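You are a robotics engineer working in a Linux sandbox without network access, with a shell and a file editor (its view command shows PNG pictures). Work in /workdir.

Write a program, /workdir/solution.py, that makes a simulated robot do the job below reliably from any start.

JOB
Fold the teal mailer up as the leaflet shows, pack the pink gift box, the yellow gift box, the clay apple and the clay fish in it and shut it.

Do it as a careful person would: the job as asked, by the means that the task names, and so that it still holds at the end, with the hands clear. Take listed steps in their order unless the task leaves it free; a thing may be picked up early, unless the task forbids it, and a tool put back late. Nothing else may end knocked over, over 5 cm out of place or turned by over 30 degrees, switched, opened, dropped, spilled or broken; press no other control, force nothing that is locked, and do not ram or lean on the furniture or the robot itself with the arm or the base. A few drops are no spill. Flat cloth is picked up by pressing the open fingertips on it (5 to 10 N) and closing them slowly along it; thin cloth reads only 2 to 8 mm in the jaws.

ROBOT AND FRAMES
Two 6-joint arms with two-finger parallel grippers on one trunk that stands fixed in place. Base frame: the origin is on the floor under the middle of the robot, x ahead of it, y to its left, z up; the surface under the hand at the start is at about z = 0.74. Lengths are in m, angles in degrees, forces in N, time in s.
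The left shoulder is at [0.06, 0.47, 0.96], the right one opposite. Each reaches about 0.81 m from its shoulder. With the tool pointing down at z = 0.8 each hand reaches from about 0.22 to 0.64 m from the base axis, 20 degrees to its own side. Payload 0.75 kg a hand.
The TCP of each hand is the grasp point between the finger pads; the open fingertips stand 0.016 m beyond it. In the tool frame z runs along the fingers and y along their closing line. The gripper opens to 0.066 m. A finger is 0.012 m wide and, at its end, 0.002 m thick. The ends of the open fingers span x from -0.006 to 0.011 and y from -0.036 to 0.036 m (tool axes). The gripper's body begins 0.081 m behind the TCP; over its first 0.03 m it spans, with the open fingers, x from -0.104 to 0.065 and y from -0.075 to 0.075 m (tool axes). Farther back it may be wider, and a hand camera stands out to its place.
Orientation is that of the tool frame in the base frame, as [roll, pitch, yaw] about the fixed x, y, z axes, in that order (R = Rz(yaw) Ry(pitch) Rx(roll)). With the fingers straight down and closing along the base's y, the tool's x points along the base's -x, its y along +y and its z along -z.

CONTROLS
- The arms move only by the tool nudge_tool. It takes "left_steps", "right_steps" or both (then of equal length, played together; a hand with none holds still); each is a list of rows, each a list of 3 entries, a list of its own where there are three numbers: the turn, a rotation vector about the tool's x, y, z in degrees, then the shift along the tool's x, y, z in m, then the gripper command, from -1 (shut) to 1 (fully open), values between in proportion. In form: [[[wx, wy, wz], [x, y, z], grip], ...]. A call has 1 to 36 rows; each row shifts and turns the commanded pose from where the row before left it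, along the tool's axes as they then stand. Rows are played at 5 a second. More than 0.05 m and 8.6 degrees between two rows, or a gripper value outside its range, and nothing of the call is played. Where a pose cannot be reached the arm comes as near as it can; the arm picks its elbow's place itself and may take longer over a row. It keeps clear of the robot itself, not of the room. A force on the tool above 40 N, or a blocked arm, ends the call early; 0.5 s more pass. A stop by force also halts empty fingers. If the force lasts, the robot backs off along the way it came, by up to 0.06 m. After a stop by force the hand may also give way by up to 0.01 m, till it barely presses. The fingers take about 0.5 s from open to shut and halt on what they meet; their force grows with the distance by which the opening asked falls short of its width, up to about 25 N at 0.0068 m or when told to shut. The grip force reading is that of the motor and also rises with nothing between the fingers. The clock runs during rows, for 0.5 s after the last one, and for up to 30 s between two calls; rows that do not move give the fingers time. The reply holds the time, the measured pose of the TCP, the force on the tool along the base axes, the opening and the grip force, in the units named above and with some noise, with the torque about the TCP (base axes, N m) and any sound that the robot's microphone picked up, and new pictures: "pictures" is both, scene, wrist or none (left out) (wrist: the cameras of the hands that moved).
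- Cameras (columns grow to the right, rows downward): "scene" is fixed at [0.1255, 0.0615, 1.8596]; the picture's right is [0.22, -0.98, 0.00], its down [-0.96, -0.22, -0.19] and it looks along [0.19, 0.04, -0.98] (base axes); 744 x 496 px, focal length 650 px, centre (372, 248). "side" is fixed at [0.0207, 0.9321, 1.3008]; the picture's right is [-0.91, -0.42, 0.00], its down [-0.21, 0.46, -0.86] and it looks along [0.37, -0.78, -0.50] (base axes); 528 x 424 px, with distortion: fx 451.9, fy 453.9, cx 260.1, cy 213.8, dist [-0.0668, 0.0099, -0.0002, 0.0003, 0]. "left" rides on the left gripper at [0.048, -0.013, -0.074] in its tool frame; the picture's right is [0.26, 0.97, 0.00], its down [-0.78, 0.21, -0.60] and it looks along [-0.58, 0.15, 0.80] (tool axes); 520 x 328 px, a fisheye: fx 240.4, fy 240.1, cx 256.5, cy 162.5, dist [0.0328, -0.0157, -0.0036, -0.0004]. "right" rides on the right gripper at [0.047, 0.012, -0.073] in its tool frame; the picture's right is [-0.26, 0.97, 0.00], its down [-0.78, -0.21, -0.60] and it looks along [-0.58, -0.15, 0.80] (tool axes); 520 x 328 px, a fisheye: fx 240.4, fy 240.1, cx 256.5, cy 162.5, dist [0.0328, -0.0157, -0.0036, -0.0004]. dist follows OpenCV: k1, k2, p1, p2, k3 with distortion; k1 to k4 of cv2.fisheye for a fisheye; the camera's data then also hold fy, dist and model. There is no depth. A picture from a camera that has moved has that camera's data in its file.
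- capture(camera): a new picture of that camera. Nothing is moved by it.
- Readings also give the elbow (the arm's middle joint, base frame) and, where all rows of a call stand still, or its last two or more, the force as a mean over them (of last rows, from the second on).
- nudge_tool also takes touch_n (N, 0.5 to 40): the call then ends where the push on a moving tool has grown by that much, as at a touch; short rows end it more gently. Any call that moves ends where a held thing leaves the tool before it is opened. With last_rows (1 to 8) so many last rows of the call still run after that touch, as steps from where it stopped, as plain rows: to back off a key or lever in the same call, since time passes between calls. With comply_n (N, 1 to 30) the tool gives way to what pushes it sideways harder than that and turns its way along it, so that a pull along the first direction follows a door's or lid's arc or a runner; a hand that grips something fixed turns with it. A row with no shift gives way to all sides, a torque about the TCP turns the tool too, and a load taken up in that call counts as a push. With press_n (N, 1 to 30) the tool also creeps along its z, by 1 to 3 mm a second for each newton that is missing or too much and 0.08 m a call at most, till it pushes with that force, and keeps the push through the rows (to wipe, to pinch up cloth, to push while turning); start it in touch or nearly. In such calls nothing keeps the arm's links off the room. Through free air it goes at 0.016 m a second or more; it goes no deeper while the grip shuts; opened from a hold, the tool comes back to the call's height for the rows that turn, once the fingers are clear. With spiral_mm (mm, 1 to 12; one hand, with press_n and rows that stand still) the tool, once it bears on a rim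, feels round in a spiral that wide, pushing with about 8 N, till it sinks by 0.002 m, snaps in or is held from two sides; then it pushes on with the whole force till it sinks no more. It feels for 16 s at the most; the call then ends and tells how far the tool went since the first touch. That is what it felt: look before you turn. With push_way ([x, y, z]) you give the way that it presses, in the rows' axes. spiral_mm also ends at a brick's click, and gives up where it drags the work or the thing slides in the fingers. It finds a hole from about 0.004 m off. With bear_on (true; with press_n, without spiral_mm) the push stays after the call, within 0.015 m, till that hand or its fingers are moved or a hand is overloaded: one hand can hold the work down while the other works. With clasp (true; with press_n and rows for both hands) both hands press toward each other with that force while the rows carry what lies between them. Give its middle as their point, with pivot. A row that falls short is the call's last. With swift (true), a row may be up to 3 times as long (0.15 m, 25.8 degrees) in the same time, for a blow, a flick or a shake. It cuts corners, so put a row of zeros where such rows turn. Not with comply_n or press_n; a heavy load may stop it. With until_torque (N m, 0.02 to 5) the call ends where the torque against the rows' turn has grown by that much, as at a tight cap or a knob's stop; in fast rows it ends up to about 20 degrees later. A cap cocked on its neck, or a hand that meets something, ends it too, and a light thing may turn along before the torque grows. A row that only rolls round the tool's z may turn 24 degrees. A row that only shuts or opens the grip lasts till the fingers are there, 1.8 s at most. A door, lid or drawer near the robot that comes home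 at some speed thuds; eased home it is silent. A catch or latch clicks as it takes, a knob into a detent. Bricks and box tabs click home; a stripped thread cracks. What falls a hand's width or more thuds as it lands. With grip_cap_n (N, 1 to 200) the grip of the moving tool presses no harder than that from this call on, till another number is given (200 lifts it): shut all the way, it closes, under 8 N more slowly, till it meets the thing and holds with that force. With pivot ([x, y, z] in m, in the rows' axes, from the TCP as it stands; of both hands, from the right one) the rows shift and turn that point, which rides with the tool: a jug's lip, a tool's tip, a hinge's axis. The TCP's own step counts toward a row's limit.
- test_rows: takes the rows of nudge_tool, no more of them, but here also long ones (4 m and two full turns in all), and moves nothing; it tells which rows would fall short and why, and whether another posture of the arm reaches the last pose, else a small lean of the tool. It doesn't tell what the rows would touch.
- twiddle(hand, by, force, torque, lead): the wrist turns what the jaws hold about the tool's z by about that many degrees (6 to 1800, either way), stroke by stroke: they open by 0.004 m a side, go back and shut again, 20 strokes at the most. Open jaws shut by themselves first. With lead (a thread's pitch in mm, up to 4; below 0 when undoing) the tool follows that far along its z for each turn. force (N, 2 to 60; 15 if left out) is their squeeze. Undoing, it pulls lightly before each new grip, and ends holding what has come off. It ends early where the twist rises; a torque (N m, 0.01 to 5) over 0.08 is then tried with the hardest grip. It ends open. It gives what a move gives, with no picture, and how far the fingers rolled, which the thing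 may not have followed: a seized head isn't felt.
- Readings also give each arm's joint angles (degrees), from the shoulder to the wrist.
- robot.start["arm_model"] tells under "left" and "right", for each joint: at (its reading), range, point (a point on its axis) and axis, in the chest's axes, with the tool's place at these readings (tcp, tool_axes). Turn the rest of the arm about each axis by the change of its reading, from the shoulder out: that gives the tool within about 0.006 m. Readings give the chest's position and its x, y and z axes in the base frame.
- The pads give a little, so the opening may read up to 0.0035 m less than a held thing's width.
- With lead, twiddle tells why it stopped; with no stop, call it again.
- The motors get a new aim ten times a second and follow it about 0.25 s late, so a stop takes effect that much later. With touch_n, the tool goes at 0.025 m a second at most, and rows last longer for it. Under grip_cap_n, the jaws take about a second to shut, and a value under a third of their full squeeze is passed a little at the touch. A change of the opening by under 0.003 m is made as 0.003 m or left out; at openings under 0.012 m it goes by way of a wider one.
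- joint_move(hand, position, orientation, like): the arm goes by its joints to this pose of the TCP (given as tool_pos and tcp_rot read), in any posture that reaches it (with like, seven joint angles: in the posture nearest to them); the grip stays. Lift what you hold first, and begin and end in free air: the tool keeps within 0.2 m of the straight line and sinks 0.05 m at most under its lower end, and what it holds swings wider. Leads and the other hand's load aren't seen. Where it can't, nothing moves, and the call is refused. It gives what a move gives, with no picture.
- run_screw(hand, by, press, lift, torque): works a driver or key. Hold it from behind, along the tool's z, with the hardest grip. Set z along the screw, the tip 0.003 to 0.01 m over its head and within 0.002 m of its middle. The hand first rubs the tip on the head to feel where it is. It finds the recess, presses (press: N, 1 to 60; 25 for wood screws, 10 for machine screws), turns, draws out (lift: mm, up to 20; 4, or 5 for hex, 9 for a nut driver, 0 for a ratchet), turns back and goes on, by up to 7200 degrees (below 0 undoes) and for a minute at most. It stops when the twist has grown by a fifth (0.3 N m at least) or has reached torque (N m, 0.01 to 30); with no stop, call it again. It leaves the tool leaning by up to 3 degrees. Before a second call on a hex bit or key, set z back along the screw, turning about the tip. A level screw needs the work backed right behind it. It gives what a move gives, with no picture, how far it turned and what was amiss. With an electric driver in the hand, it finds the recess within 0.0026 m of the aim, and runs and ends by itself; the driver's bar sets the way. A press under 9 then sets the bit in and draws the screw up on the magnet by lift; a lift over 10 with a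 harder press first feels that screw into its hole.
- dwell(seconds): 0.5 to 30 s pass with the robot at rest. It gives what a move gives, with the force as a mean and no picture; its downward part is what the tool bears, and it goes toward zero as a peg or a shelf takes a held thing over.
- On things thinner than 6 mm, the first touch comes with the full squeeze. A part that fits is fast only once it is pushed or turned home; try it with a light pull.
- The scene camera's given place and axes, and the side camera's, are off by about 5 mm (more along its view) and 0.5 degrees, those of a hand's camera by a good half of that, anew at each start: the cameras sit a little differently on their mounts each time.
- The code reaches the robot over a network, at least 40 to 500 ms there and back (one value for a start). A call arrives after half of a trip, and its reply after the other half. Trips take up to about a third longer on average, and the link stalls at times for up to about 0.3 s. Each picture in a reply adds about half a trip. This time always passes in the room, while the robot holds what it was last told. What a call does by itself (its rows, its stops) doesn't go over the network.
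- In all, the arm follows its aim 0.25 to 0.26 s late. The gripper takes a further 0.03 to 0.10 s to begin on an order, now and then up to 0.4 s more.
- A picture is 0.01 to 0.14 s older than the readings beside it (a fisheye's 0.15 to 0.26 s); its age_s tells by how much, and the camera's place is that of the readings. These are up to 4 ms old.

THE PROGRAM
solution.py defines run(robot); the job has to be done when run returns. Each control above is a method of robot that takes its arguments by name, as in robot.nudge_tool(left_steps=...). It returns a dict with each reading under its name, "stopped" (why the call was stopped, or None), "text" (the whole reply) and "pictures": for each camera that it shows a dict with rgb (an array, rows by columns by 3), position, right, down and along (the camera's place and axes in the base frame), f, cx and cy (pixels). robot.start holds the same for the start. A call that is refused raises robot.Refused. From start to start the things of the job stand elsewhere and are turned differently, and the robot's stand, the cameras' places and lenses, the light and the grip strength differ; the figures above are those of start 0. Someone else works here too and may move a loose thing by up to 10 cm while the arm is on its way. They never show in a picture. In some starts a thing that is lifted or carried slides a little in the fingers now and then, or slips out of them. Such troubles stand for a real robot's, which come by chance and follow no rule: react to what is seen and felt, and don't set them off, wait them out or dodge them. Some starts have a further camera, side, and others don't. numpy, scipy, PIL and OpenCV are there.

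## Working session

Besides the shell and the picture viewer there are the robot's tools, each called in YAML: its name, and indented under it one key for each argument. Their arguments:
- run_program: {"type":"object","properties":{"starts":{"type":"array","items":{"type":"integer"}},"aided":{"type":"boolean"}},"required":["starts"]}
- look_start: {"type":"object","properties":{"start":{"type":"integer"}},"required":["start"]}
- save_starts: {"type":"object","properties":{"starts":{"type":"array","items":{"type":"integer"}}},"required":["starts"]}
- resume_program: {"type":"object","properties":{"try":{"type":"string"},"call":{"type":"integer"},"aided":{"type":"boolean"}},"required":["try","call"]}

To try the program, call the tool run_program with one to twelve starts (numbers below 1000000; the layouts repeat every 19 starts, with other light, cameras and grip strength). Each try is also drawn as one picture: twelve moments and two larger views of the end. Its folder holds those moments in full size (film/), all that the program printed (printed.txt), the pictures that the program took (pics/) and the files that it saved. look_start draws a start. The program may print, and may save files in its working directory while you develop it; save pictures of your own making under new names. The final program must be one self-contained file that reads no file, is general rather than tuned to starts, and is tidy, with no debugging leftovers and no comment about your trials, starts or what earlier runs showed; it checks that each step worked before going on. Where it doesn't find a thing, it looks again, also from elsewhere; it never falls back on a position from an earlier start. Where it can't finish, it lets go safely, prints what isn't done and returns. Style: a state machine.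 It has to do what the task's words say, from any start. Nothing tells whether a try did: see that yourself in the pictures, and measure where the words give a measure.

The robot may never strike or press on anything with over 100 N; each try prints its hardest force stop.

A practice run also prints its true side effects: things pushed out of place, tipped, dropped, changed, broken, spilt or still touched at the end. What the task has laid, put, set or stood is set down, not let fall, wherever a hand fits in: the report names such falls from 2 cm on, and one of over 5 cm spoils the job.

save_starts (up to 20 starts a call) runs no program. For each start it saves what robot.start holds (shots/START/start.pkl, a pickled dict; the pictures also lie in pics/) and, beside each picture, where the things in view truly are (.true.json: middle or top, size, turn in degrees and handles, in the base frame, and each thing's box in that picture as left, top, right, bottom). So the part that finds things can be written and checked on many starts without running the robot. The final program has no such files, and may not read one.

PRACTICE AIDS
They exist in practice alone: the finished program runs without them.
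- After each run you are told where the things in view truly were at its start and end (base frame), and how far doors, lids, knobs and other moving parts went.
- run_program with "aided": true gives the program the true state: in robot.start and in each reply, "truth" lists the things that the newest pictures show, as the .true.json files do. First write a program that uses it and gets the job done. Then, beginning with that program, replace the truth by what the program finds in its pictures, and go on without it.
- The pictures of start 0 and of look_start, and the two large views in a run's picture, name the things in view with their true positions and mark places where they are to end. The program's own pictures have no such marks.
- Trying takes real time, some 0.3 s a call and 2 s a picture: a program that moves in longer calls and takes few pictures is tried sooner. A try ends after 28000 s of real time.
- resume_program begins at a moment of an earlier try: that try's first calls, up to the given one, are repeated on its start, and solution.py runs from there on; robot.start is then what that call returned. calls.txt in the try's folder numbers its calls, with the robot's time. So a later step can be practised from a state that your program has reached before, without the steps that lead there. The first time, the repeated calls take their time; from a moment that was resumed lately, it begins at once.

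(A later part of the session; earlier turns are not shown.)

```bash
cd /workdir && cat src/b_motion.py && cat dev.py && cat solution.py
```

```text
# ---------------------------------------------------------------- arms

TIP = vec(2.5, 0, 16)                    # the middle of the fingertips, from the TCP
FULL_OPENING = 66.0
OPEN, SHUT = 1.0, -1.0
JOINTS = [0, 1, 3, 4, 5, 6]              # the readings that belong to real joints
PLAY = vec(0.07, 0.8, 0.33, 0.35, 0.35, 0.22)       # how far friction holds a joint behind its aim
SAG = vec(0, 0.3, 0.05, 0, 0.12, 0.1)               # how far a joint rests from its aim
STIFFNESS = vec(300, 220, 300, 20, 110, 10) * 1000  # N mm per radian

Way = namedtuple("Way", "tip axes grip push", defaults=(None, None, None, None))
Way.__doc__ = "A pose of the fingertips, a grip and the force to press with; None keeps what was."


def opening(width):
    return 2 * width / FULL_OPENING - 1


def tool(camera_side, lean=0.0, toward=0.0):
    """Tool axes: fingers down, the big camera block toward `camera_side`, then leaned to point `toward`."""
    x = -heading(camera_side)
    return turn(np.cross(heading(toward), UP) * lean) @ np.column_stack([x, np.cross(-UP, x), -UP])


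class Arm:
    """One arm: its kinematics, what its readings are off by, and what it was last told."""

    def __init__(self, side, start):
        self.side, self.name = side, SIDES[side]
        model = start["arm_model"][self.name]
        points = np.array(model["point"])[JOINTS] * 1000 + np.array(start["chest position"]) * 1000
        self.shoulder = points[1].round(0)
        self.upper_arm, self.forearm, self.hand = vec(60, 0, 300), 300.0, 200.0
        self.range = np.array(model["range"], float)[JOINTS]
        self.offsets = np.zeros(6)
        self.grip, self.push = OPEN, np.zeros(3)
        self.read(start)
        self.resume()

    def chain(self, q):
        """The TCP's frame, and a point on and the direction of each joint's axis."""
        s = self.side
        waist = about_z(s * q[0])
        upper = waist @ about_y(q[1])
        fore = upper @ about_y(q[2])
        rolled = fore @ about_z(s * q[3])
        axes = rolled @ about_y(q[4]) @ about_z(s * q[5])
        elbow = self.shoulder + upper @ self.upper_arm
        wrist = elbow + fore[:, 2] * self.forearm
        points = np.array([self.shoulder, self.shoulder, elbow, wrist, wrist, wrist])
        lines = np.array([s * UP, waist[:, 1], waist[:, 1], s * fore[:, 2], rolled[:, 1], s * axes[:, 2]])
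        return Frame(wrist + axes[:, 2] * self.hand, axes), points, lines

    def tip_at(self, q):
        return self.chain(q)[0] @ Frame(TIP)

    def solve(self, tcp, near):
        """The joint angles nearest to `near` that give this TCP frame, ranges aside; None if it is too far."""
        reach = tcp.origin - tcp.axes[:, 2] * self.hand - self.shoulder
        span, upper = np.linalg.norm(reach), np.linalg.norm(self.upper_arm)
        if span >= upper + self.forearm:
            return None
        slope = bearing([reach[2], np.hypot(*reach[:2])])
        bends = [np.degrees(np.arccos((a * a + span * span - b * b) / (2 * a * span)))
                 for a, b in ((upper, self.forearm), (self.forearm, upper))]
        q1 = slope - bends[0] - bearing(self.upper_arm[::-2])
        q2 = slope + bends[1] - q1
        w = (about_z(bearing(reach)) @ about_y(q1 + q2)).T @ tcp.axes
        roll, spin = self.side * bearing(w[:, 2]), self.side * bearing([-w[2, 0], w[2, 1]])
        pitch = np.degrees(np.arccos(np.clip(w[2, 2], -1, 1)))
        options = [vec(self.side * bearing(reach), q1, q2, wrap(roll + k), sign * pitch, wrap(spin + k))
                   for k, sign in ((0, 1), (180, -1))]
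        return min(options, key=lambda q: np.abs(q - near)[3:5].sum())

    def joints_for(self, tip, axes, near):
        """The true joint angles for a pose of the fingertips; None if the arm cannot take it."""
        q = self.solve(Frame(tip - axes @ TIP, axes), near)
        if q is None or np.any(np.abs(q - self.offsets - self.range.mean(1)) > np.ptp(self.range, axis=1) / 2 - 1.5):
            return None
        return q

    def read(self, reply):
        axes = Rotation.from_euler("xyz", reply[self.name + "_tcp_rot"], degrees=True).as_matrix()
        self.reading = Frame(np.array(reply[self.name + "_tool_pos"]) * 1000, axes)
        self.joints = np.array(reply[self.name + "_joint angles"])[JOINTS]
        if abs(self.joints[4]) > 10:
            finer = self.solve(self.reading, self.joints)
            if finer is not None and np.abs(finer - self.joints).max() < 1:
                self.joints = finer
        self.force = np.array(reply[self.name + "_force"])
        self.width = reply[self.name + "_grip_width"] * 1000

    def resume(self):
        """Carries on from where the arm stands, as the robot does after a stop."""
        self.command, self.aim, self.push = self.reading, self.joints + self.offsets, np.zeros(3)

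    @property
    def pose(self):
        """Where the fingertips truly are."""
        return self.tip_at(self.joints + self.offsets)

    @property
    def goal(self):
        """Where the fingertips are meant to be."""
        return self.tip_at(self.aim)

    def command_for(self, q, moving, push):
        """The TCP frame to ask for so that the soft joints come to `q` and the tips press with `push`."""
        tcp, points, lines = self.chain(q)
        give = np.degrees(np.cross(lines, tcp(TIP) - points) @ push / STIFFNESS)
        asked = np.clip(q - self.offsets - SAG + PLAY * moving + give, self.range[:, 0] + 0.2, self.range[:, 1] - 0.2)
        return self.chain(asked)[0]


class Hands:
    """Moves both arms along fingertip paths and takes the pictures."""

    def __init__(self, robot):
        self.robot = robot
        self.arms = {side: Arm(side, robot.start) for side in SIDES}
        self.reply = robot.start

    def take(self, reply):
        self.reply = reply
        for arm in self.arms.values():
            arm.read(reply)

    def trace(self, frame, ways, step=30.0, swing=7.0, by_joints=False):
        """Rows of (joint angles, grip, push) for each side, the ways of both sides played together."""
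        rows = {side: [(self.arms[side].aim, self.arms[side].grip, self.arms[side].push)] for side in ways}
        for i in range(max(map(len, ways.values()))):
            legs, count = {}, 1
            for side, path in ways.items():
                arm, way = self.arms[side], path[i] if i < len(path) else Way()
                q, grip, push = rows[side][-1]
                start = arm.tip_at(q)
                end = Frame(start.origin if way.tip is None else frame(way.tip),
                            start.axes if way.axes is None else frame.axes @ way.axes)
                twist = turn_vector(start.axes.T @ end.axes)
                last = arm.joints_for(end.origin, end.axes, vec(0, 0, 0, 0, 90, 0) if by_joints else q)
                if last is None:
                    raise Trouble(f"the {arm.name} hand cannot reach {end.origin.round()}")
                angle = np.abs(last - q)[3:].sum() if by_joints else np.linalg.norm(twist)
                count = max(count, int(np.ceil(max(np.linalg.norm(end.origin - start.origin) / step, angle / swing))))
                legs[side] = (q, last, start, end, twist, grip, grip if way.grip is None else way.grip,
                              push, push if way.push is None else frame.axes @ way.push)
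            for side, (q, last, start, end, twist, grip0, grip1, push0, push1) in legs.items():
                for t in np.arange(1, count + 1) / count:
                    tip = start.origin + (end.origin - start.origin) * t
                    arm = self.arms[side]
                    now = q + (last - q) * t if by_joints else \
                        arm.joints_for(tip, start.axes @ turn(twist * t), rows[side][-1][0])
                    if now is None or np.abs(now - rows[side][-1][0]).max() > 60:
                        raise Trouble(f"the {arm.name} hand cannot pass {tip.round()}")
                    rows[side].append((now, grip0 + (grip1 - grip0) * t, push0 + (push1 - push0) * t))
        return rows

    def move(self, frame, ways, step=30.0, swing=7.0, by_joints=False, **options):
        """Plays paths given in `frame` as {side: [Way, ...]}; returns whether they ran to their end."""
        rows = self.trace(frame, ways, step, swing, by_joints)
        commands = {}
        for side, path in rows.items():
            arm, moving = self.arms[side], np.zeros(6)
            commands[side] = []
            for (before, _, _), (q, grip, push) in zip(path, path[1:] + path[-1:]):
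                moving = np.clip(moving + (q - before) / 0.15, -1, 1)
                commands[side].append((arm.command_for(q, moving, push), grip))
            commands[side].append((arm.command_for(q, 0, push), grip))
            arm.aim, arm.grip, arm.push = path[-1]
        return self.play(commands, **options)

    def play(self, commands, **options):
        """Sends TCP frames as rows, split where a row would be too long and into calls of 36 rows."""
        steps = {side: [] for side in commands}
        at = {side: self.arms[side].command for side in commands}
        for targets in zip(*commands.values()):
            legs = {side: (at[side], frame, turn_vector(at[side].axes.T @ frame.axes), grip)
                    for side, (frame, grip) in zip(commands, targets)}
            parts = 1 + int(max(max(np.linalg.norm(b.origin - a.origin) / 48, np.linalg.norm(twist) / 8.3)
                                for a, b, twist, _ in legs.values()))
            for side, (a, b, twist, grip) in legs.items():
                for k in range(parts):
                    shift = (b.origin - a.origin) @ a.axes @ turn(twist * k / parts) / parts / 1000
                    steps[side].append([(twist / parts).tolist(), shift.tolist(), float(grip)])
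                at[side] = b
        for first in range(0, len(next(iter(steps.values()))), 36):
            rows = {SIDES[side] + "_steps": path[first:first + 36] for side, path in steps.items()}
            self.take(self.robot.nudge_tool(**rows, **options))
            if self.reply["stopped"] or "out of reach" in self.reply["text"]:
                for side in commands:
                    self.arms[side].resume()
                return False
        for side in commands:
            self.arms[side].command = at[side]
        return True

    def wait(self, seconds):
        self.take(self.robot.dwell(seconds=seconds))
"""dev harness: loads src/*.py into one namespace, logs, keeps state for resume, reads truth"""
import glob,pickle,json,os,copy,sys
for _f in sorted(glob.glob('/workdir/src/*.py')): exec(compile(open(_f).read(),_f,'exec'))
A=np.array
CAL={5:{1:[.7,.42,-.12,-1.87,-.49,4.99],-1:[-2.34,-.83,.86,6.52,.29,5.32]},14:{1:[.07,.43,-.49,-1.85,2.13,-1.78],-1:[.76,-.36,.29,-.91,-1.2,-.97]}}
def pname(n):
    n=n.replace('teal mailer ','')
    for a,b in((' wall top',' top'),(' wall',''),('lid wing','wing'),(' flap','')): n=n.replace(a,b)
    return n
def ab(k): return {'base':'B','front':'F','back':'K','lid':'L','tuck':'T'}.get(k) or ''.join(w[0] for w in k.split())
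class Spy:
    """wraps the robot: counts calls, keeps the truth"""
    def __init__(s,robot,n=0,T=None):
        s.r=robot; s.n=n; s.T=T or {}; s.start=robot.start; s.Refused=getattr(robot,'Refused',Exception); s.see(robot.start)
    def see(s,r):
        if r.get('truth'): s.fresh=set()
        for t in r.get('truth',[]): k=pname(t['name']); s.T[k]=t; s.fresh.add(k)
    fresh=set()
    def __getattr__(s,k):
        f=getattr(s.r,k)
        def g(**a):
            r=f(**a); s.n+=1; s.see(r); return r
        return g
    def folds(s): return {k:t['now'] for k,t in s.T.items() if 'now' in t}
    def frame(s):
        m=s.T['teal mailer']; return Frame.on_table(m['centre'][0]*1e3,m['centre'][1]*1e3,m['yaw'])
def hand_parts(w):
    box=lambda x,y,z:A([[a,b,c] for a in x for b in y for c in z],float); P={}
    for s in(1,-1):
        y=w/2
        P['fin%+d'%s]=np.vstack([box((-3.5,8.5),(s*y,s*(y+2)),(16,)),box((-23,28),(s*y,s*(y+25)),(-50,-60))])
        P['root%+d'%s]=box((-18,20),(s*(y+2),s*(y+22)),(-60,-81))
    P['rail']=box((-32,22),(-75,75),(-81,-90)); P['rail2']=box((-32,-10),(-75,75),(-90,-111)); P['body']=box((-30,25),(-25,25),(-90,-135))
    P['d405']=box((-21,21),(-21,21),(-23,0))@about_y(25).T+[-82.5,0,-104]; P['mount']=box((-70,-30),(-15,15),(-110,-130))
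    P['fish']=box((36,65),(-25,25),(-68,-95)); P['wrist']=box((-28,28),(-32,32),(-135,-215))
    return {k:p-TIP for k,p in P.items()}
from scipy.spatial import ConvexHull
def _grid(P,ds=3.):
    o=P.outline; lo,hi=o.min(0),o.max(0); g=np.stack(np.meshgrid(np.arange(lo[0],hi[0],ds*2),np.arange(lo[1],hi[1],ds*2)),-1).reshape(-1,2)
    g=g[[cv2.pointPolygonTest(o[:,:2].astype(np.float32),tuple(map(float,p)),False)>=0 for p in g]]
    e=np.vstack([a+(b-a)*np.linspace(0,1,int(np.linalg.norm(b-a)/ds)+2)[:,None] for a,b in zip(o,np.roll(o,1,0))])
    return np.vstack([np.c_[g,np.full(len(g),1.5)],e])
GRID={k:_grid(P) for k,P in PANELS.items()}
_H={}
def hulls(w):
    w=round(w)
    if w not in _H:
        o={}
        for k,p in hand_parts(w).items():
            h=ConvexHull(p); E={tuple(sorted((s[i],s[j]))) for s in h.simplices for i,j in((0,1),(1,2),(0,2))}
            o[k]=(h.equations,np.vstack([p[a]+(p[b]-p[a])*np.linspace(0,1,9)[:,None] for a,b in E]))
        _H[w]=o
    return _H[w]
def clear(pose,w,folds,other=None,lim=8,table=True):
    """clearances under lim of a hand (tip frame in the mailer frame) to panels, table, other hand"""
    F=panel_frames(folds); out={}
    for k,(eq,pts) in hulls(w).items():
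        if table: out[k,'table']=pose(pts)[:,2].min()
        for n in PANELS: out[k,ab(n)]=(pose.local(F[n](GRID[n]))@eq[:,:3].T+eq[:,3]).max(1).min()-1.5
        if other:
            for n,(_,p2) in hulls(other[1]).items(): out[k,'O'+n]=(pose.local(other[0](p2))@eq[:,:3].T+eq[:,3]).max(1).min()
    return ' '.join('%s/%s:%.0f'%(a,b,d) for (a,b),d in sorted(out.items(),key=lambda x:x[1]) if d<lim)
class D(Hands):
    def __init__(s,robot,start,resume=None):
        st=pickle.load(open('/workdir/shots/%d/start.pkl'%(start%19),'rb')); s.hist={}; s.v={}
        s.f=open('log.txt','w',buffering=1)
        if resume:
            H=pickle.load(open(glob.glob('/workdir/runs/%s*/hist.pkl'%resume[0])[0],'rb')); d=H[resume[1]]
            s.hist={k:v for k,v in H.items() if k<=resume[1]}; s.robot=Spy(robot,resume[1],dict(d['T'])); s.arms={}; s.v=dict(d['v'])
            for k,a in d['arms'].items():
                s.arms[k]=Arm.__new__(Arm); s.arms[k].__dict__.update({n:(Frame(*v) if isinstance(v,tuple) else v) for n,v in a.items()})
        else:
            super().__init__(Spy(robot))
            for k,a in s.arms.items(): a.offsets=A(CAL[start][k]); a.resume()
        s.F=s.robot.frame()
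    def log(s,*a): print(*a,file=s.f)
    def save(s):
        s.hist[s.robot.n]=dict(T=dict(s.robot.T),v=dict(s.v),arms={k:{n:((v.origin,v.axes) if isinstance(v,Frame) else v) for n,v in a.__dict__.items()} for k,a in s.arms.items()})
        pickle.dump(s.hist,open('hist.pkl','wb'))
    def angles(s):
        m=s.robot.T['teal mailer']; T=s.robot.T
        return 'M%s y%d t%d '%(np.round(A(m['centre'])*1e3).astype(int).tolist(),m['yaw'],m['tilt'])+' '.join('%s=%.0f'%(ab(k),t['now']) for k,t in sorted(T.items()) if k in s.robot.fresh and abs(t.get('now',0))>0.7)
    def mv(s,tag,ways,cap=None,**kw):
        ok=s.move(s.F,ways,**kw); s.save(); o='%d %s'%(s.robot.n,tag)
        for k in ways:
            a=s.arms[k]; p=s.F.local(a.pose.origin)
            o+=' %s%s e%s F%s w%.0f'%('R' if k>0 else 'L',p.round().astype(int).tolist(),(p-s.F.local(a.goal.origin)).round().astype(int).tolist(),(a.force@s.F.axes).round().astype(int).tolist(),a.width)
        ex=[l for l in s.reply['text'].split('\n') if not l.startswith(('time','left_','right_','chest','stops so')) and 'joints allow' not in l]
        if cap: s.cap(*cap.split()); o+=' | '+s.angles()
        s.log(o.replace(', ',','),ex or '','' if ok else 'STOPPED')
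        return ok
    def cap(s,*cams):
        fr=set()
        for c in cams: s.robot.capture(camera=c); fr|=s.robot.fresh; s.save()
        s.robot.fresh=fr
    def hold(s,t): s.wait(t); s.save()
    def fold(s,k): return s.robot.T[k]['now']
def trailing(axes,toward,width=66):
    y=axes[:,1]; return y*np.sign(y@heading(toward))*width/2
import sys; sys.path.insert(0,'/workdir')
from dev import *
V=vec; Z=V(0,0,0)
def run(robot):
    d=D(robot,14,('022',50)); d.F=d.robot.frame()
    def chk(tag,folds,w=66):
        fo=d.robot.folds(); fo.update(folds); I=d.F.inverse()
        d.log('   ',tag,'R:',clear(I@d.arms[1].goal,w,fo,(I@d.arms[-1].goal,d.arms[-1].width),lim=5),' L:',clear(I@d.arms[-1].goal,d.arms[-1].width,fo,lim=5,table=False))
    RH=tool(0,35,0)
    d.mv('up',{-1:[Way(V(-25,8,70),push=Z)],1:[Way(V(170,20,130))]})
    R=turn([10,0,0])@tool(180,30,180); f=lambda v,z:V(45,v,z)+trailing(R,90)
    d.mv('a',{-1:[Way(V(-50,30,60),RH,opening(44))],1:[Way(f(-124,90),R,OPEN)]},by_joints=True)
    d.mv('dn',{-1:[Way(V(-50,30,20)),Way(V(-50,30,6),push=V(0,0,-14))],1:[Way(f(-124,30)),Way(f(-122,9))]},step=20,cap='right'); chk('',{})
    d.mv('push',{1:[Way(f(-108,10)),Way(f(-95,24)),Way(f(-80,36)),Way(f(-61,42))]},step=5,cap='right'); chk('',{})
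    arc=lambda a,r=42:f(-59-r*cosd(a)-2*sind(a),1.5+r*sind(a)-2*cosd(a)+3)
    d.mv('over',{1:[Way(arc(a)) for a in(105,120,135,150)]},step=6,cap='right'); chk('',{})
    d.hold(10)
    d.mv('back',{1:[Way(arc(a)) for a in(135,120,105,90,75,60)]+[Way(f(-90,100))]},step=12,cap='right')
    R=turn([-10,0,0])@tool(180,45,180); g=lambda p:V(*p)+trailing(R,270)
    d.mv('a',{-1:[Way(V(-50,30,60),push=Z),Way(V(-45,-3,60),grip=opening(60)),Way(V(-45,-3,20)),Way(V(-45,-3,6),push=V(0,0,-14))],1:[Way(V(140,0,140)),Way(g((125,222,110)),R)]})
    # contact: the wing's top edge at r=157
    def wing(a,r=157,under=14):
        c=V(108,59+r*cosd(a),1.5+r*sind(a)); return g(c+V(0,2*sind(a),-2*cosd(a))+R[:,2]*under*1.4)
    d.mv('dn',{1:[Way(wing(21,168))]},step=15,cap='right'); chk('',{})
    d.mv('push',{1:[Way(wing(a,153)) for a in(22,30,40,50)]},step=8,cap='right'); chk('',{})
    d.mv('push',{1:[Way(wing(a,153)) for a in(60,70,80)]},step=8,cap='right side'); chk('',{})
```

```bash
cd /workdir && ls . view runs start0 start0/pics; cat lg pv
```

```text
.:
__pycache__
an1.py
an2.py
an3.py
dev.py
dev2.py
hand.py
kin.py
lg
lib.py
pics
pv
runs
sheet.py
shots
solution.py
src
start0
view
vis.py

runs:
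002_start5
003_start5
004_start5
005_start14
005_start5
006_start5
007_start14
008_start14
009_start14
010_start14
011_start14
012_start14
013_start14
014_start14
015_start14
016_start14
017_start14
018_start14
019_start14
020_start14
021_start14
022_start14
023_start14

start0:
pics

start0/pics:
000_left.json
000_left.png
000_right.json
000_right.png
000_scene.json
000_scene.png
000_side.json
000_side.png

view:
a.png
b.png
c.png
right.png
side.png
t2.png
t3.png
t8.png
#!/bin/bash
r=$(ls -d /workdir/runs/${1:-}* | tail -1); echo $r; cat $r/log.txt | cut -c1-${2:-260}; tail -5 $r/printed.txt
#!/bin/bash
# pv cam cols scale [run] [from] [to]
r=$(ls -d /workdir/runs/${4:-}* | tail -1)
cd $r/pics; python3 /workdir/sheet.py /workdir/view/$1.png $2 $3 $(ls *_$1.png | sed -n "${5:-2},${6:-\$}p")
```

View /workdir/start0/pics/000_scene.png

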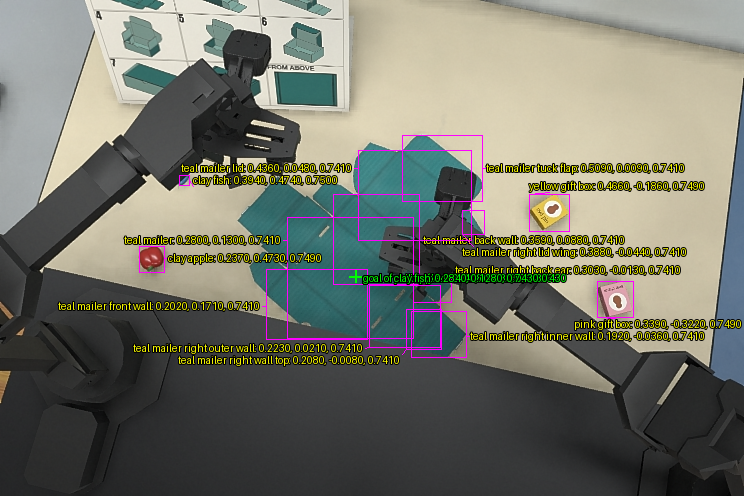

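```bash
cd /workdir && ls runs/023_start14 runs/023_start14/film runs/023_start14/pics; cat runs/023_start14/log.txt; ls shots/14/pics; python3 - <<'E'
import json
for s in (14,):
    t=json.load(open(f'shots/{s}/pics/000_scene.true.json'))
    for x in t['things']: print({k:v for k,v in x.items() if k!='box'})
E
```

```text
runs/023_start14:
calls.txt
film
film.png
hist.pkl
log.txt
pics
printed.txt
solution.py

runs/023_start14/film:
00_55s.png
01_61s.png
02_66s.png
03_79s.png
04_85s.png
05_90s.png
06_98s.png
07_108s.png
08_115s.png
09_138s.png
10_148s.png
11_149s.png

runs/023_start14/pics:
069_right.json
069_right.png
074_right.json
074_right.png
077_right.json
077_right.png
079_right.json
079_right.png
083_right.json
083_right.png
087_right.json
087_right.png
089_right.json
089_right.png
092_right.json
092_right.png
093_side.json
093_side.png
51 up L[-25,10,67] e[0,2,-3] F[3,2,-2] w66 R[171,21,133] e[1,1,3] F[0,2,-1] w14  
52 a L[-51,30,60] e[-1,0,0] F[-1,-2,0] w45 R[46,-90,97] e[1,2,1] F[1,-1,-1] w64  
53 dn L[-53,30,7] e[-3,0,1] F[-6,-6,22] w45 R[47,-88,16] e[2,2,1] F[1,-1,1] w64 | M[374,9,741] y-89 t0 K=21 F=19 rfe=22  
     R:   L: fin-1/B:1 fin+1/B:1 fin+1/K:2
55 push R[39,-42,46] e[-6,-14,-2] F[1,-4,0] w65 | M[375,9,741] y-89 t0 K=21 F=73 rfe=22  
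     R: fin+1/F:-1  L: fin-1/B:1 fin+1/B:1 fin+1/K:2
57 over R[34,-9,35] e[-11,-18,2] F[1,-5,2] w65 | M[389,10,741] y-82 t0 K=21 F=95 rfe=22  
     R: fin+1/rfe:1 fin+1/F:1  L: fin-1/B:1 fin+1/B:1 fin+1/K:3
60 back R[44,-56,108] e[-1,1,2] F[-3,2,-1] w64 | M[391,10,741] y-81 t0 K=20 F=54 rfe=22  
62 a L[-48,-2,7] e[-3,1,1] F[-4,-3,20] w60 R[125,189,115] e[0,-1,0] F[-3,9,0] w64  
63 dn R[91,181,51] e[-3,-1,-1] F[0,2,-1] w64 | M[388,11,741] y-81 t0 K=17 F=54 rbe=22  
     R: fin-1/rw:-2 fin-1/L:5  L: fin-1/B:0 fin+1/B:0
65 push R[93,124,106] e[-1,0,-4] F[-3,8,-2] w64 | M[388,11,741] y-81 t0 K=16 F=54 rbe=22  
     R:   L: fin-1/B:0 fin+1/B:0
67 push R[93,54,144] e[-1,1,0] F[-4,6,-2] w64 | M[388,11,741] y-81 t0 K=16 F=54 rbe=22 rfe=22  
     R:   L: fin-1/B:0 fin+1/B:0
000_left.json
000_left.png
000_left.true.json
000_right.json
000_right.png
000_right.true.json
000_scene.json
000_scene.png
000_scene.true.json
000_side.json
000_side.png
000_side.true.json
{'name': 'teal mailer', 'centre': [0.339, 0.064, 0.741], 'size': [0.186, 0.118, 0.003], 'yaw': -83.0, 'tilt': 0, 'foot_top_z': [0.74, 0.743]}
{'name': 'pink gift box', 'centre': [0.525, -0.199, 0.749], 'size': [0.042, 0.052, 0.019], 'yaw': 72.0, 'tilt': 0, 'foot_top_z': [0.74, 0.759]}
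{'name': 'teal mailer inside', 'top': [0.343, 0.064, 0.743], 'size': [0.142, 0.091], 'yaw': -83.0}
{'name': 'yellow gift box', 'centre': [0.371, -0.387, 0.749], 'size': [0.042, 0.052, 0.019], 'yaw': -4.0, 'tilt': 0, 'foot_top_z': [0.74, 0.759]}
{'name': 'clay apple', 'centre': [0.308, 0.327, 0.749], 'size': [0.041, 0.038, 0.019], 'yaw': -77.0, 'tilt': 0, 'foot_top_z': [0.74, 0.759]}
{'name': 'clay fish', 'centre': [0.536, 0.374, 0.75], 'size': [0.029, 0.048, 0.019], 'yaw': 1.0, 'tilt': 0, 'foot_top_z': [0.74, 0.759]}
{'name': 'teal mailer left back ear', 'centre': [0.413, 0.189, 0.741], 'handles': [[0.406, 0.209, 0.741]], 'moves': 'turns', 'axis': [0.99, 0.11, 0.0], 'pivot': [0.418, 0.163, 0.741], 'now': 0.0, 'shut_open': [90.0, 0.0]}
{'name': 'teal mailer left inner wall', 'centre': [0.318, 0.251, 0.741], 'handles': [[0.315, 0.272, 0.741]], 'moves': 'turns', 'axis': [0.99, 0.11, 0.0], 'pivot': [0.321, 0.222, 0.741], 'now': 0.0, 'shut_open': [90.0, 0.0]}
{'name': 'teal mailer left wall top', 'centre': [0.321, 0.219, 0.741], 'moves': 'turns', 'axis': [0.99, 0.11, 0.0], 'pivot': [0.322, 0.215, 0.741], 'now': 0.0, 'shut_open': [90.0, 0.0]}
{'name': 'teal mailer left outer wall', 'centre': [0.325, 0.186, 0.741], 'moves': 'turns', 'axis': [0.99, 0.11, 0.0], 'pivot': [0.329, 0.156, 0.741], 'now': -0.0, 'shut_open': [90.0, 0.0]}
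{'name': 'teal mailer left lid wing', 'centre': [0.503, 0.187, 0.741], 'handles': [[0.513, 0.208, 0.741]], 'moves': 'turns', 'axis': [0.99, 0.11, 0.0], 'pivot': [0.502, 0.165, 0.741], 'now': 0.0, 'shut_open': [90.0, 0.0]}
{'name': 'teal mailer right front ear', 'centre': [0.266, -0.062, 0.741], 'handles': [[0.272, -0.082, 0.741]], 'moves': 'turns', 'axis': [-0.99, -0.11, 0.0], 'pivot': [0.261, -0.036, 0.741], 'now': -0.0, 'shut_open': [90.0, 0.0]}
{'name': 'teal mailer right outer wall', 'centre': [0.353, -0.059, 0.741], 'moves': 'turns', 'axis': [-0.99, -0.11, 0.0], 'pivot': [0.35, -0.029, 0.741], 'now': -0.0, 'shut_open': [90.0, 0.0]}
{'name': 'teal mailer right wall top', 'centre': [0.357, -0.091, 0.741], 'moves': 'turns', 'axis': [-0.99, -0.11, 0.0], 'pivot': [0.356, -0.088, 0.741], 'now': 0.0, 'shut_open': [90.0, 0.0]}
{'name': 'teal mailer back wall', 'centre': [0.427, 0.074, 0.741], 'moves': 'turns', 'axis': [0.11, -0.99, 0.0], 'pivot': [0.398, 0.07, 0.741], 'now': -0.0, 'shut_open': [90.0, 0.0]}
{'name': 'teal mailer right inner wall', 'centre': [0.36, -0.123, 0.741], 'handles': [[0.363, -0.144, 0.741]], 'moves': 'turns', 'axis': [-0.99, -0.11, 0.0], 'pivot': [0.357, -0.094, 0.741], 'now': 0.0, 'shut_open': [90.0, 0.0]}
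```

View /workdir/runs/023_start14/film.png

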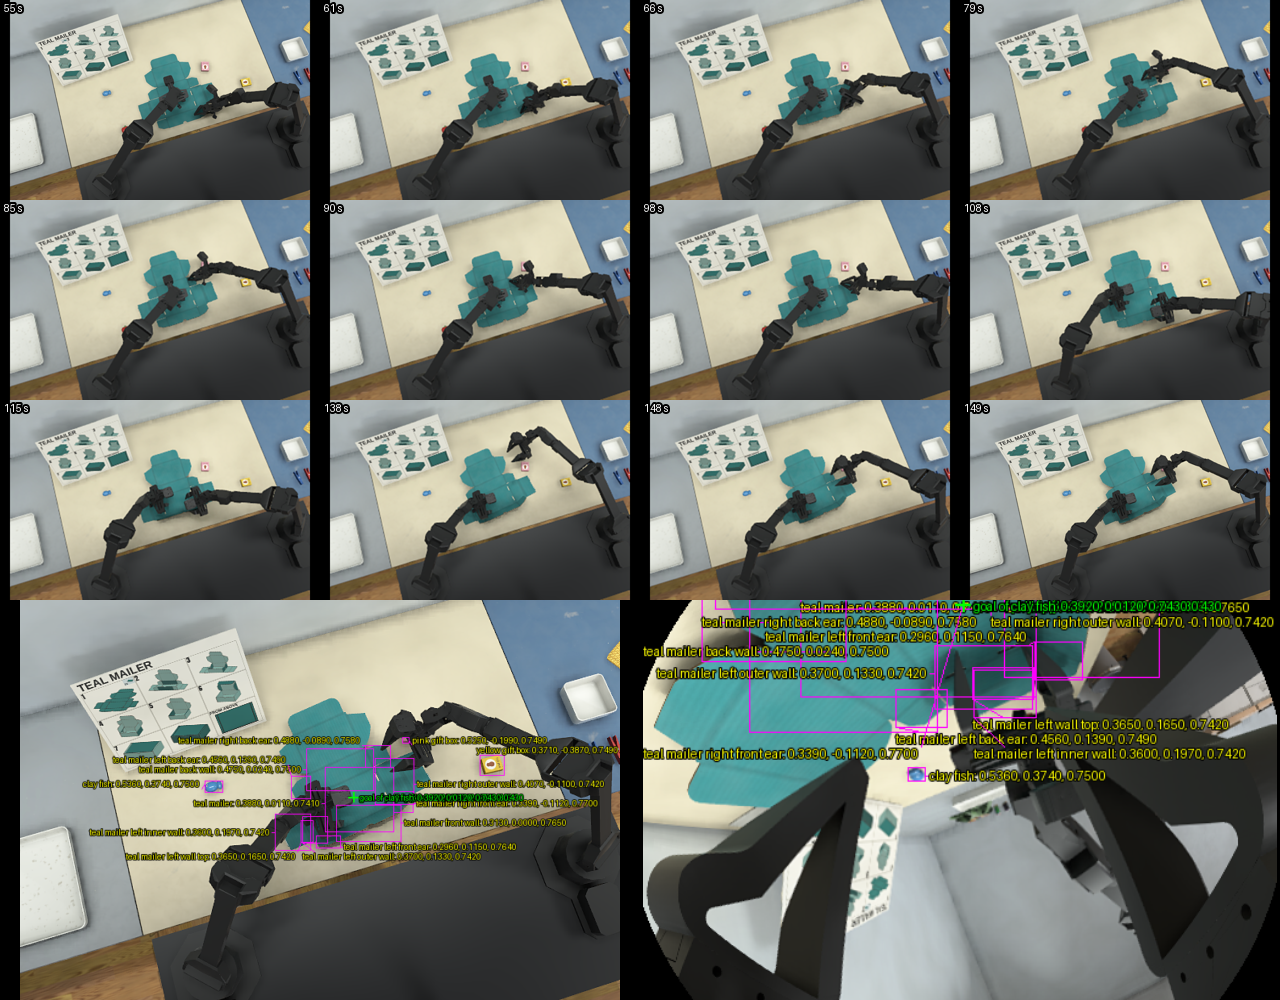

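```bash
cd /workdir && cat vis.py | head -150; sed -n 1,60p lib.py
```

```text
from lib import *
from scipy.ndimage import map_coordinates
from scipy.optimize import least_squares
TH=0.003
HALF=[(11,-117.5),(90,-117.5),(90,-116),(120,-113.5),(144,-99.5),(144,-65),None,(146,-60),(152.3,-60),None,(153,-56),(215.7,-53),(215.7,-44),None,(215.7,-18),(215.7,18),None,(215.7,44),(215.7,53),(153,56),None,(152.3,60),(146,60),None,(144,65),(144,99.5),(120,113.5),(90,116),None,
(92,123.5),(102,129.7),(114,140.6),(124,155.4),(132,169.6),(132,208.6),(83,225.4),None,(77,235),(77,266),(75,275),(67,283.5),(57,285.8),(0,285.8)]
def outline(ds=4):
    P=[];N=[];I=[]
    for sg in(1,-1):
        for i,(a,b) in enumerate(zip(HALF,HALF[1:])):
            if a is None or b is None: continue
            a,b=A(a,float),A(b,float); L=np.linalg.norm(b-a)
            if L<5: continue
            t=(b-a)/L; n=max(1,int((L-3)/ds))
            for k in range(n):
                P.append((a+t*(1.5+(L-3)*(k+.5)/n))*[sg,1]); N.append(A([t[1],-t[0]])*[sg,1]); I.append(i)
    return np.c_[A(P)/1e3,np.zeros(len(P))],np.c_[A(N),np.zeros(len(N))],A(I)
OP,ON,OI=outline()
def tealness(rgb):
    f=cv2.GaussianBlur(rgb.astype(np.float32),(0,0),0.8); r,g,b=f[...,0],f[...,1],f[...,2]
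    return ((g+b)/2-r)/((g+b)/2+r+25)
def edges(c,T,pc,Rc,reach):
    """pc,Rc camera in the mailer frame"""
    P=OP.copy(); P[:,2]=np.where(((pc-P)*ON).sum(1)>0,0,TH)
    X=(P-pc)@Rc; a=proj_c(c,X); tn=proj_c(c,(P+np.cross([0,0,1],ON)*1e-3-pc)@Rc)-a; b=proj_c(c,(P+ON*1e-3-pc)@Rc)-a
    n=np.c_[tn[:,1],-tn[:,0]]; n/=np.linalg.norm(n,axis=1)[:,None]; n*=np.sign((n*b).sum(1))[:,None]
    H,Wd=T.shape; s=np.arange(-reach-4,reach+4.01,0.5); q=a[:,None]+n[:,None]*s[None,:,None]-0.5
    t=map_coordinates(T,[q[...,1],q[...,0]],order=1,cval=0); R=map_coordinates(c['rgb'][...,0].astype(np.float32),[q[...,1],q[...,0]],order=1,cval=0)
    k=np.arange(8,len(s)-8); ok=(t[:,k-6]>0.13)&(t[:,k+6]<0.04)&(R[:,k+6]>R[:,k-6]+35)&(R[:,k+6]>70)
    sc=np.where(ok,(R[:,k+2]-R[:,k-2])/(1+(s[k]/(reach+1))**2),0); j=k[sc.argmax(1)]; good=(sc.max(1)>10)&(X[:,2]>0.01)
    i=np.arange(len(j)); w=np.stack([R[i,j+m] for m in range(-6,7)],1); g=np.maximum(np.diff(w,axis=1),0)**2
    off=s[j]+(g*(np.arange(-5.5,6)*.5)).sum(1)/(g.sum(1)+1e-9)
    return P[good],(a+n*off[:,None])[good],n[good],np.flatnonzero(good)
def fitcam(c,pc,Rc,reaches=(30,20,12,6,3,3),dbg=None):
    T=tealness(c['rgb'])
    for reach in reaches:
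        P,q,n,idx=edges(c,T,pc,Rc,reach)
        if len(P)<15: return None
        f=lambda x:np.r_[((proj_c(c,(P-pc-x[:3])@(rv(x[3:])@Rc))-q)*n).sum(1),x[:3]*reach*10,x[3:]*reach]
        r=least_squares(f,np.zeros(6),loss='soft_l1' if reach>6 else 'cauchy',f_scale=max(0.5,reach/6),x_scale=[.01]*3+[.05]*3); x=r.x; pc=pc+x[:3]; Rc=rv(x[3:])@Rc
    e=r.fun[:len(P)]
    return dict(p=pc,R=Rc,n=len(P),rms=np.sqrt(np.mean(np.minimum(e*e,4))),P=P,q=q,nn=n,idx=idx,e=e,J=r.jac[:len(P)])
import numpy as np, cv2, json, pickle, os, glob
from scipy.spatial.transform import Rotation as Rot
A=np.array
def unit(v): v=A(v,float); return v/np.linalg.norm(v)
def rv(v): return Rot.from_rotvec(v).as_matrix()
def Rz(d): return rv([0,0,np.radians(d)])
def Rx(d): return rv([np.radians(d),0,0])
def Ry(d): return rv([0,np.radians(d),0])
def logR(R): return Rot.from_matrix(R).as_rotvec()
def rpy(e): return Rot.from_euler('xyz',e,degrees=True).as_matrix()
def to_rpy(R): return Rot.from_matrix(R).as_euler('xyz',degrees=True).tolist()
def frame(z,y=None,x=None):
    z=unit(z)
    if y is not None:
        y=unit(A(y,float)-z*np.dot(y,z)); x=np.cross(y,z)
    else:
        x=unit(A(x,float)-z*np.dot(x,z)); y=np.cross(z,x)
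    return np.column_stack([x,y,z])
def camR(c): return np.column_stack([c['right'],c['down'],c['along']])
def proj_c(c,P):
    x,y,z=P[...,0],P[...,1],P[...,2]
    m=c.get('model'); fy=c.get('fy',c['f'])
    if m=='fisheye':
        r=np.hypot(x,y)+1e-12; t=np.arctan2(r,z); k=c['dist']; t2=t*t
        s=t*(1+t2*(k[0]+t2*(k[1]+t2*(k[2]+t2*k[3]))))/r; a,b=x*s,y*s
    else:
        a,b=x/z,y/z
        if 'dist' in c:
            k=c['dist']; r2=a*a+b*b; s=1+r2*(k[0]+r2*(k[1]+r2*k[4]))
            a,b=a*s+2*k[2]*a*b+k[3]*(r2+2*a*a), b*s+k[2]*(r2+2*b*b)+2*k[3]*a*b
    return np.stack([c['f']*a+c['cx'],fy*b+c['cy']],-1)
def proj(c,P): return proj_c(c,(A(P)-c['position'])@camR(c))
def loadpic(png):
    c=json.load(open(png[:-4]+'.json')); c={k:(A(v) if isinstance(v,list) else v) for k,v in c.items()}
    c['rgb']=cv2.imread(png)[:,:,::-1].copy(); return c
SHORT={'left':'L','right':'R'}
class Dev:
    def __init__(s,robot,resume=None):
        s.r=robot; s.last=robot.start; s.n=0; s.T={}; s.f=open('log.txt','w',buffering=1); s.hist={}
        s.cmd={h:(A(s.last[h+'_tool_pos']),rpy(s.last[h+'_tcp_rot'])) for h in SHORT} if 'left_tool_pos' in s.last else None
        s.g={'left':1,'right':1}; s.v={}
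        if resume:
            s.n=resume[1]; H=pickle.load(open(glob.glob('/workdir/runs/%s*/hist.pkl'%resume[0])[0],'rb'))
            s.hist={k:v for k,v in H.items() if k<=s.n}; d=H[s.n]; s.cmd=dict(d['cmd']); s.g=dict(d['g']); s.T=dict(d['T']); s.v=dict(d['v']); s.last=d['last']
        s.truth(robot.start)
    def log(s,*a): print(*a,file=s.f)
    def truth(s,r):
        s.fresh=set()
        for t in r.get('truth',[]): k=t['name'].replace('teal mailer ',''); s.T[k]=t; s.fresh.add(k)
    def meas(s,h): return A(s.last[h+'_tool_pos']),rpy(s.last[h+'_tcp_rot'])
    def after(s,r,tag=''):
        s.n+=1; s.truth(r)
        if 'left_tool_pos' in r: s.last={k:v for k,v in r.items() if k not in('pictures','truth')}
        s.hist[s.n]=dict(cmd=dict(s.cmd),g=dict(s.g),T=dict(s.T),v=dict(s.v),last=s.last,fresh=set(s.fresh))
        pickle.dump(s.hist,open('hist.pkl','wb'))
    def M(s):
        m=s.T['teal mailer']; return A(m['centre'])*[1,1,0]+[0,0,0.74],Rz(m['yaw'])
    def angles(s):
        ab=lambda k:''.join(w[0] for w in k.split()) if k not in('lid',) else k
        m=s.T['teal mailer']
```

```bash
cd /workdir && for r in 020 021 022; do echo "== $r"; cat runs/${r}_start14/solution.py; cat runs/${r}_start14/log.txt | cut -c1-220; done
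```

```text
== 020
import sys; sys.path.insert(0,'/workdir')
from dev import *
def run(robot):
    d=D(robot,14); V=vec
    R={s:tool(90,25,90+90*s) for s in SIDES}
    d.mv('over',{s:[Way(V(s*125,0,120),R[s],SHUT)] for s in SIDES},by_joints=True)
    d.mv('dn',{s:[Way(V(s*125,0,15)),Way(V(s*125,0,3),push=V(0,0,-4))] for s in SIDES},step=15)
    F0=d.F; d.F=Frame.on_table(370,0,-90)
    d.mv('drag',{s:[Way(V(s*125,0,3),R[s])] for s in SIDES},step=10,cap='scene')
    d.mv('up',{s:[Way(V(s*125,0,60),push=V(0,0,0))] for s in SIDES},cap='scene')
    d.F=d.robot.frame()
    RH=tool(90,25,-20); RR=tool(180,8,90); f=lambda v,z:V(20,v,z)+trailing(RR,90)
    d.mv('a',{-1:[Way(V(10,45,60),RH,SHUT)],1:[Way(f(-128,100),RR,OPEN)]},by_joints=True)
    d.log(clear(d.F.inverse()@d.arms[1].goal,66,{},(Frame(V(10,45,3),RH),0)))
    d.mv('dn',{-1:[Way(V(10,45,15)),Way(V(10,45,3),push=V(0,0,-14))],1:[Way(f(-128,15)),Way(f(-128,0),push=V(0,0,-3))]},step=15)
    d.mv('in',{1:[Way(f(-118,0)),Way(push=V(0,8,-3))]},step=3,cap='right')
    for z in(1,3,5,7,10,14,18,24):
        d.mv('up%d'%z,{1:[Way(f(-59-np.sqrt(59**2-z*z),z),push=V(0,8,0))]},step=3,cap='right'); d.log('     edge z',round(59*sind(d.fold('front')),1))
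        if z>4 and d.fold('front')<1.5: break
1 over R[124,1,122] e[-1,1,2] F[-4,5,0] w0 L[-124,3,124] e[1,3,4] F[2,1,0] w0  
2 dn R[126,1,3] e[1,1,0] F[0,0,3] w0 L[-125,4,4] e[0,4,1] F[0,0,1] w0  
3 drag R[121,-1,3] e[-4,-1,0] F[-2,0,2] w0 L[-129,2,4] e[-4,2,1] F[-4,-3,6] w0 | M[369,8,741] y-89 t0   
5 up R[124,0,60] e[-1,0,0] F[1,-1,-2] w0 L[-127,1,60] e[-2,1,0] F[-1,-1,-2] w0 | M[369,8,742] y-89 t0   
7 a L[7,46,60] e[-3,1,0] F[-4,-3,0] w0 R[20,-95,105] e[0,0,1] F[8,-3,0] w66  

8 dn L[6,47,4] e[-4,2,1] F[-10,-11,23] w0 R[21,-95,4] e[1,1,-1] F[7,-4,2] w66  
9 in R[18,-85,5] e[-2,0,0] F[-2,-4,4] w66 | M[372,7,741] y-90 t0   
11 up1 R[19,-84,5] e[-1,1,0] F[0,-4,-2] w66 | M[373,7,742] y-89 t0   
     edge z 0.3
13 up3 R[19,-84,7] e[-1,1,-1] F[1,-5,-3] w66 | M[373,7,742] y-89 t0 F=2  
     edge z 1.8
15 up5 R[18,-83,9] e[-2,2,-1] F[-7,-2,-3] w66 | M[373,7,742] y-90 t0 F=3  
     edge z 3.4
17 up7 R[25,-67,12] e[5,18,0] F[-4,1,-2] w66 | M[374,7,741] y-90 t0 F=1  
     edge z 1.1
== 021
import sys; sys.path.insert(0,'/workdir')
from dev import *
V=vec; Z=V(0,0,0)
def run(robot):
    d=D(robot,14,('020',6))
    RH=tool(0,25,0); R=tool(90,8,180)
    d.mv('a',{-1:[Way(V(-10,-55,60),RH,OPEN)],1:[Way(V(120,-82,80),R,OPEN)]},by_joints=True)
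    for e in(-1,1):
        nm='right %s ear'%ENDS[e]; f=lambda u,z:V(u,82*e,z)+trailing(R,180)
        d.mv('dn',{-1:[Way(V(-10,60*e,40)),Way(V(-10,60*e,15)),Way(V(-10,60*e,5),push=V(0,0,-12))],1:[Way(f(154,40)),Way(f(154,15)),Way(f(154,0),push=V(0,0,-3))]},step=20)
        d.mv('in',{1:[Way(f(144,0)),Way(push=V(-5,0,-3))]+[Way(f(90+54*cosd(a),54*sind(a)),push=V(-5,0,0)) for a in(2,10,20,30,38)]},step=3,cap='right')
        d.mv('off',{1:[Way(f(140,30),push=Z),Way(f(160,30)),Way(f(160,60))],-1:[Way(),Way(),Way(V(-10,60*e,40),push=Z)]},step=10,cap='right'); d.F=d.robot.frame()
    RH=tool(90); R=tool(90,50,180); f=lambda u,v,z:V(u,v,z)+trailing(R,180)
    d.mv('a',{-1:[Way(V(-25,8,60),RH,OPEN)],1:[Way(f(160,-100,40),R,OPEN)]},by_joints=True)
    d.mv('dn',{-1:[Way(V(-25,8,15)),Way(V(-25,8,3),push=V(0,0,-14))],1:[Way(f(160,-100,15)),Way(f(155,-100,2),push=V(0,0,-1))]},step=20)
    d.mv('in',{1:[Way(f(115,-100,2))]},step=5,cap='right')
    d.mv('in',{1:[Way(f(96,-100,2))]},step=4,cap='right')
    arc=lambda a,u,r=41:f(u,-59-r*cosd(a),2+r*sind(a))
    for a,u in((8,94),(16,90),(25,85),(40,82),(55,82)):
        d.mv('arc%d'%a,{1:[Way(arc(a,u),push=Z)]},step=3,cap='right')
    d.cap('side')
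7 a L[-12,-54,59] e[-2,1,-1] F[-2,-2,-1] w66 R[120,-81,81] e[0,1,1] F[1,-1,-1] w66  
8 dn L[-14,-58,6] e[-4,2,1] F[-7,-4,18] w66 R[121,-82,5] e[-1,0,0] F[1,-1,0] w66  
9 in R[98,-84,38] e[-2,-2,1] F[5,-2,-3] w66 | M[370,7,741] y-89 t0 rfe=2  
11 off R[127,-82,66] e[0,0,1] F[1,-1,-1] w66 L[-13,-59,37] e[-3,1,-3] F[2,0,-1] w66 | M[369,9,742] y-89 t0 rfe=2  
13 dn L[-12,61,6] e[-2,1,1] F[-5,-4,20] w66 R[121,80,4] e[0,-2,-1] F[1,-2,9] w66  
14 in R[104,85,40] e[4,3,2] F[6,-1,4] w66 | M[370,8,741] y-89 t0 rbe=40  
16 off R[128,81,62] e[1,-1,-2] F[-3,5,-1] w66 L[-12,59,37] e[-2,-1,-3] F[-3,-3,0] w66 | M[369,10,742] y-89 t0 rbe=17  
18 a L[-27,10,58] e[-2,2,-2] F[-3,-2,-2] w66 R[137,-97,69] e[-1,3,4] F[-1,1,0] w66  
19 dn L[-27,10,4] e[-2,2,1] F[-10,-7,20] w64 R[134,-101,27] e[0,-1,-1] F[3,-2,-2] w66  
20 in R[93,-98,28] e[0,2,1] F[1,1,-2] w66 | M[370,9,741] y-89 t0 rfe=25  
22 in R[76,-98,27] e[1,2,0] F[0,1,-2] w66 | M[370,9,741] y-89 t0 F=1 rfe=34  
24 arc8 R[76,-98,30] e[3,1,-3] F[3,-2,-4] w66 | M[370,9,741] y-89 t0 F=4 rfe=39  
26 arc16 R[75,-97,34] e[6,1,-5] F[3,-2,-6] w66 | M[370,9,741] y-89 t0 F=8 rfe=43  
28 arc25 R[73,-97,34] e[9,0,-10] F[6,-2,-8] w66 | M[371,10,742] y-89 t0 F=10 rfe=45  
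30 arc40 R[62,-89,55] e[1,2,1] F[3,-2,0] w66 | M[371,10,741] y-90 t0 rfe=105  
32 arc55 R[60,-80,64] e[-1,2,3] F[0,1,0] w66 | M[371,10,741] y-90 t0 rfe=106  
== 022
import sys; sys.path.insert(0,'/workdir')
from dev import *
V=vec; Z=V(0,0,0)
def run(robot):
    d=D(robot,14,('021',23))
    R=tool(90,45,180); f=lambda u,v,z:V(u,v,z)+trailing(R,180)
    for e in(-1,1):
        if e>0:
            d.mv('go',{1:[Way(f(165,100,70),R,OPEN),Way(f(160,100,15)),Way(f(155,100,2),push=V(0,0,-1))]},step=20)
            d.mv('in',{1:[Way(f(97,100,2))]},step=5,cap='right')
        p=V(95,100*e,6.5)
        d.mv('shut',{1:[Way(f(97,100*e,4),R,push=Z),Way(p,R,SHUT),Way(),Way()]},step=5,cap='right')
        H=V(0,59*e,1.5); T=lambda a:turn([a*e,0,0])
        for a in((12,25,38) if e<0 else(12,25,40,55)):
            d.mv('arc%d'%a,{1:[Way(H+T(a)@(p-H),T(a)@R,push=T(a)@V(0,0,5))]},step=3,swing=3,cap='right')
        d.cap('side')
        b=a-12; q=H+T(b)@(p-H); Q=T(b)@R
        d.mv('back',{1:[Way(q,Q,push=Z),Way(grip=opening(14)),Way(),Way(q-Q[:,2]*70)]},step=8,swing=4,cap='right')
24 shut R[94,-99,8] e[-1,1,1] F[-1,1,-4] w2 | M[372,9,741] y-89 t0 F=5 rfe=45  
26 arc12 R[95,-96,16] e[0,2,1] F[3,-1,-6] w2 | M[372,9,742] y-89 t0 F=16 rfe=45  
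28 arc25 R[96,-92,25] e[1,2,1] F[5,-2,-6] w2 | M[373,9,742] y-89 t1 F=28 rfe=45  
30 arc38 R[95,-86,31] e[0,2,1] F[7,-6,-7] w2 | M[373,9,742] y-89 t1 F=41 rfe=45  
33 back R[142,-72,72] e[-3,0,3] F[-1,1,-1] w14 | M[374,10,741] y-89 t0 F=19 rfe=22  
35 go R[132,98,24] e[1,-2,-1] F[1,-2,0] w66  
36 in R[77,102,24] e[3,2,-1] F[3,-3,1] w66 | M[374,10,741] y-89 t0 F=19 rbe=37  
38 shut R[95,104,8] e[0,4,2] F[0,1,-1] w2 | M[375,11,741] y-88 t0 K=3 F=19 rbe=45  
40 arc12 R[96,103,16] e[1,5,1] F[-2,7,-6] w2 | M[374,11,741] y-88 t0 K=13 F=19 rbe=45  
42 arc25 R[96,98,24] e[1,4,1] F[-3,6,-8] w2 | M[374,10,741] y-89 t0 K=25 F=19 rbe=45  
44 arc40 R[97,91,32] e[2,4,0] F[-2,5,-8] w2 | M[374,10,741] y-89 t0 K=39 F=19 rbe=45  
46 arc55 R[97,81,39] e[2,3,1] F[0,2,-5] w2 | M[373,10,741] y-89 t0 K=53 F=19 rbe=45  
49 back R[143,52,73] e[-2,0,4] F[-1,3,-1] w14 | M[373,10,741] y-89 t0 K=21 F=19 rbe=22  
```

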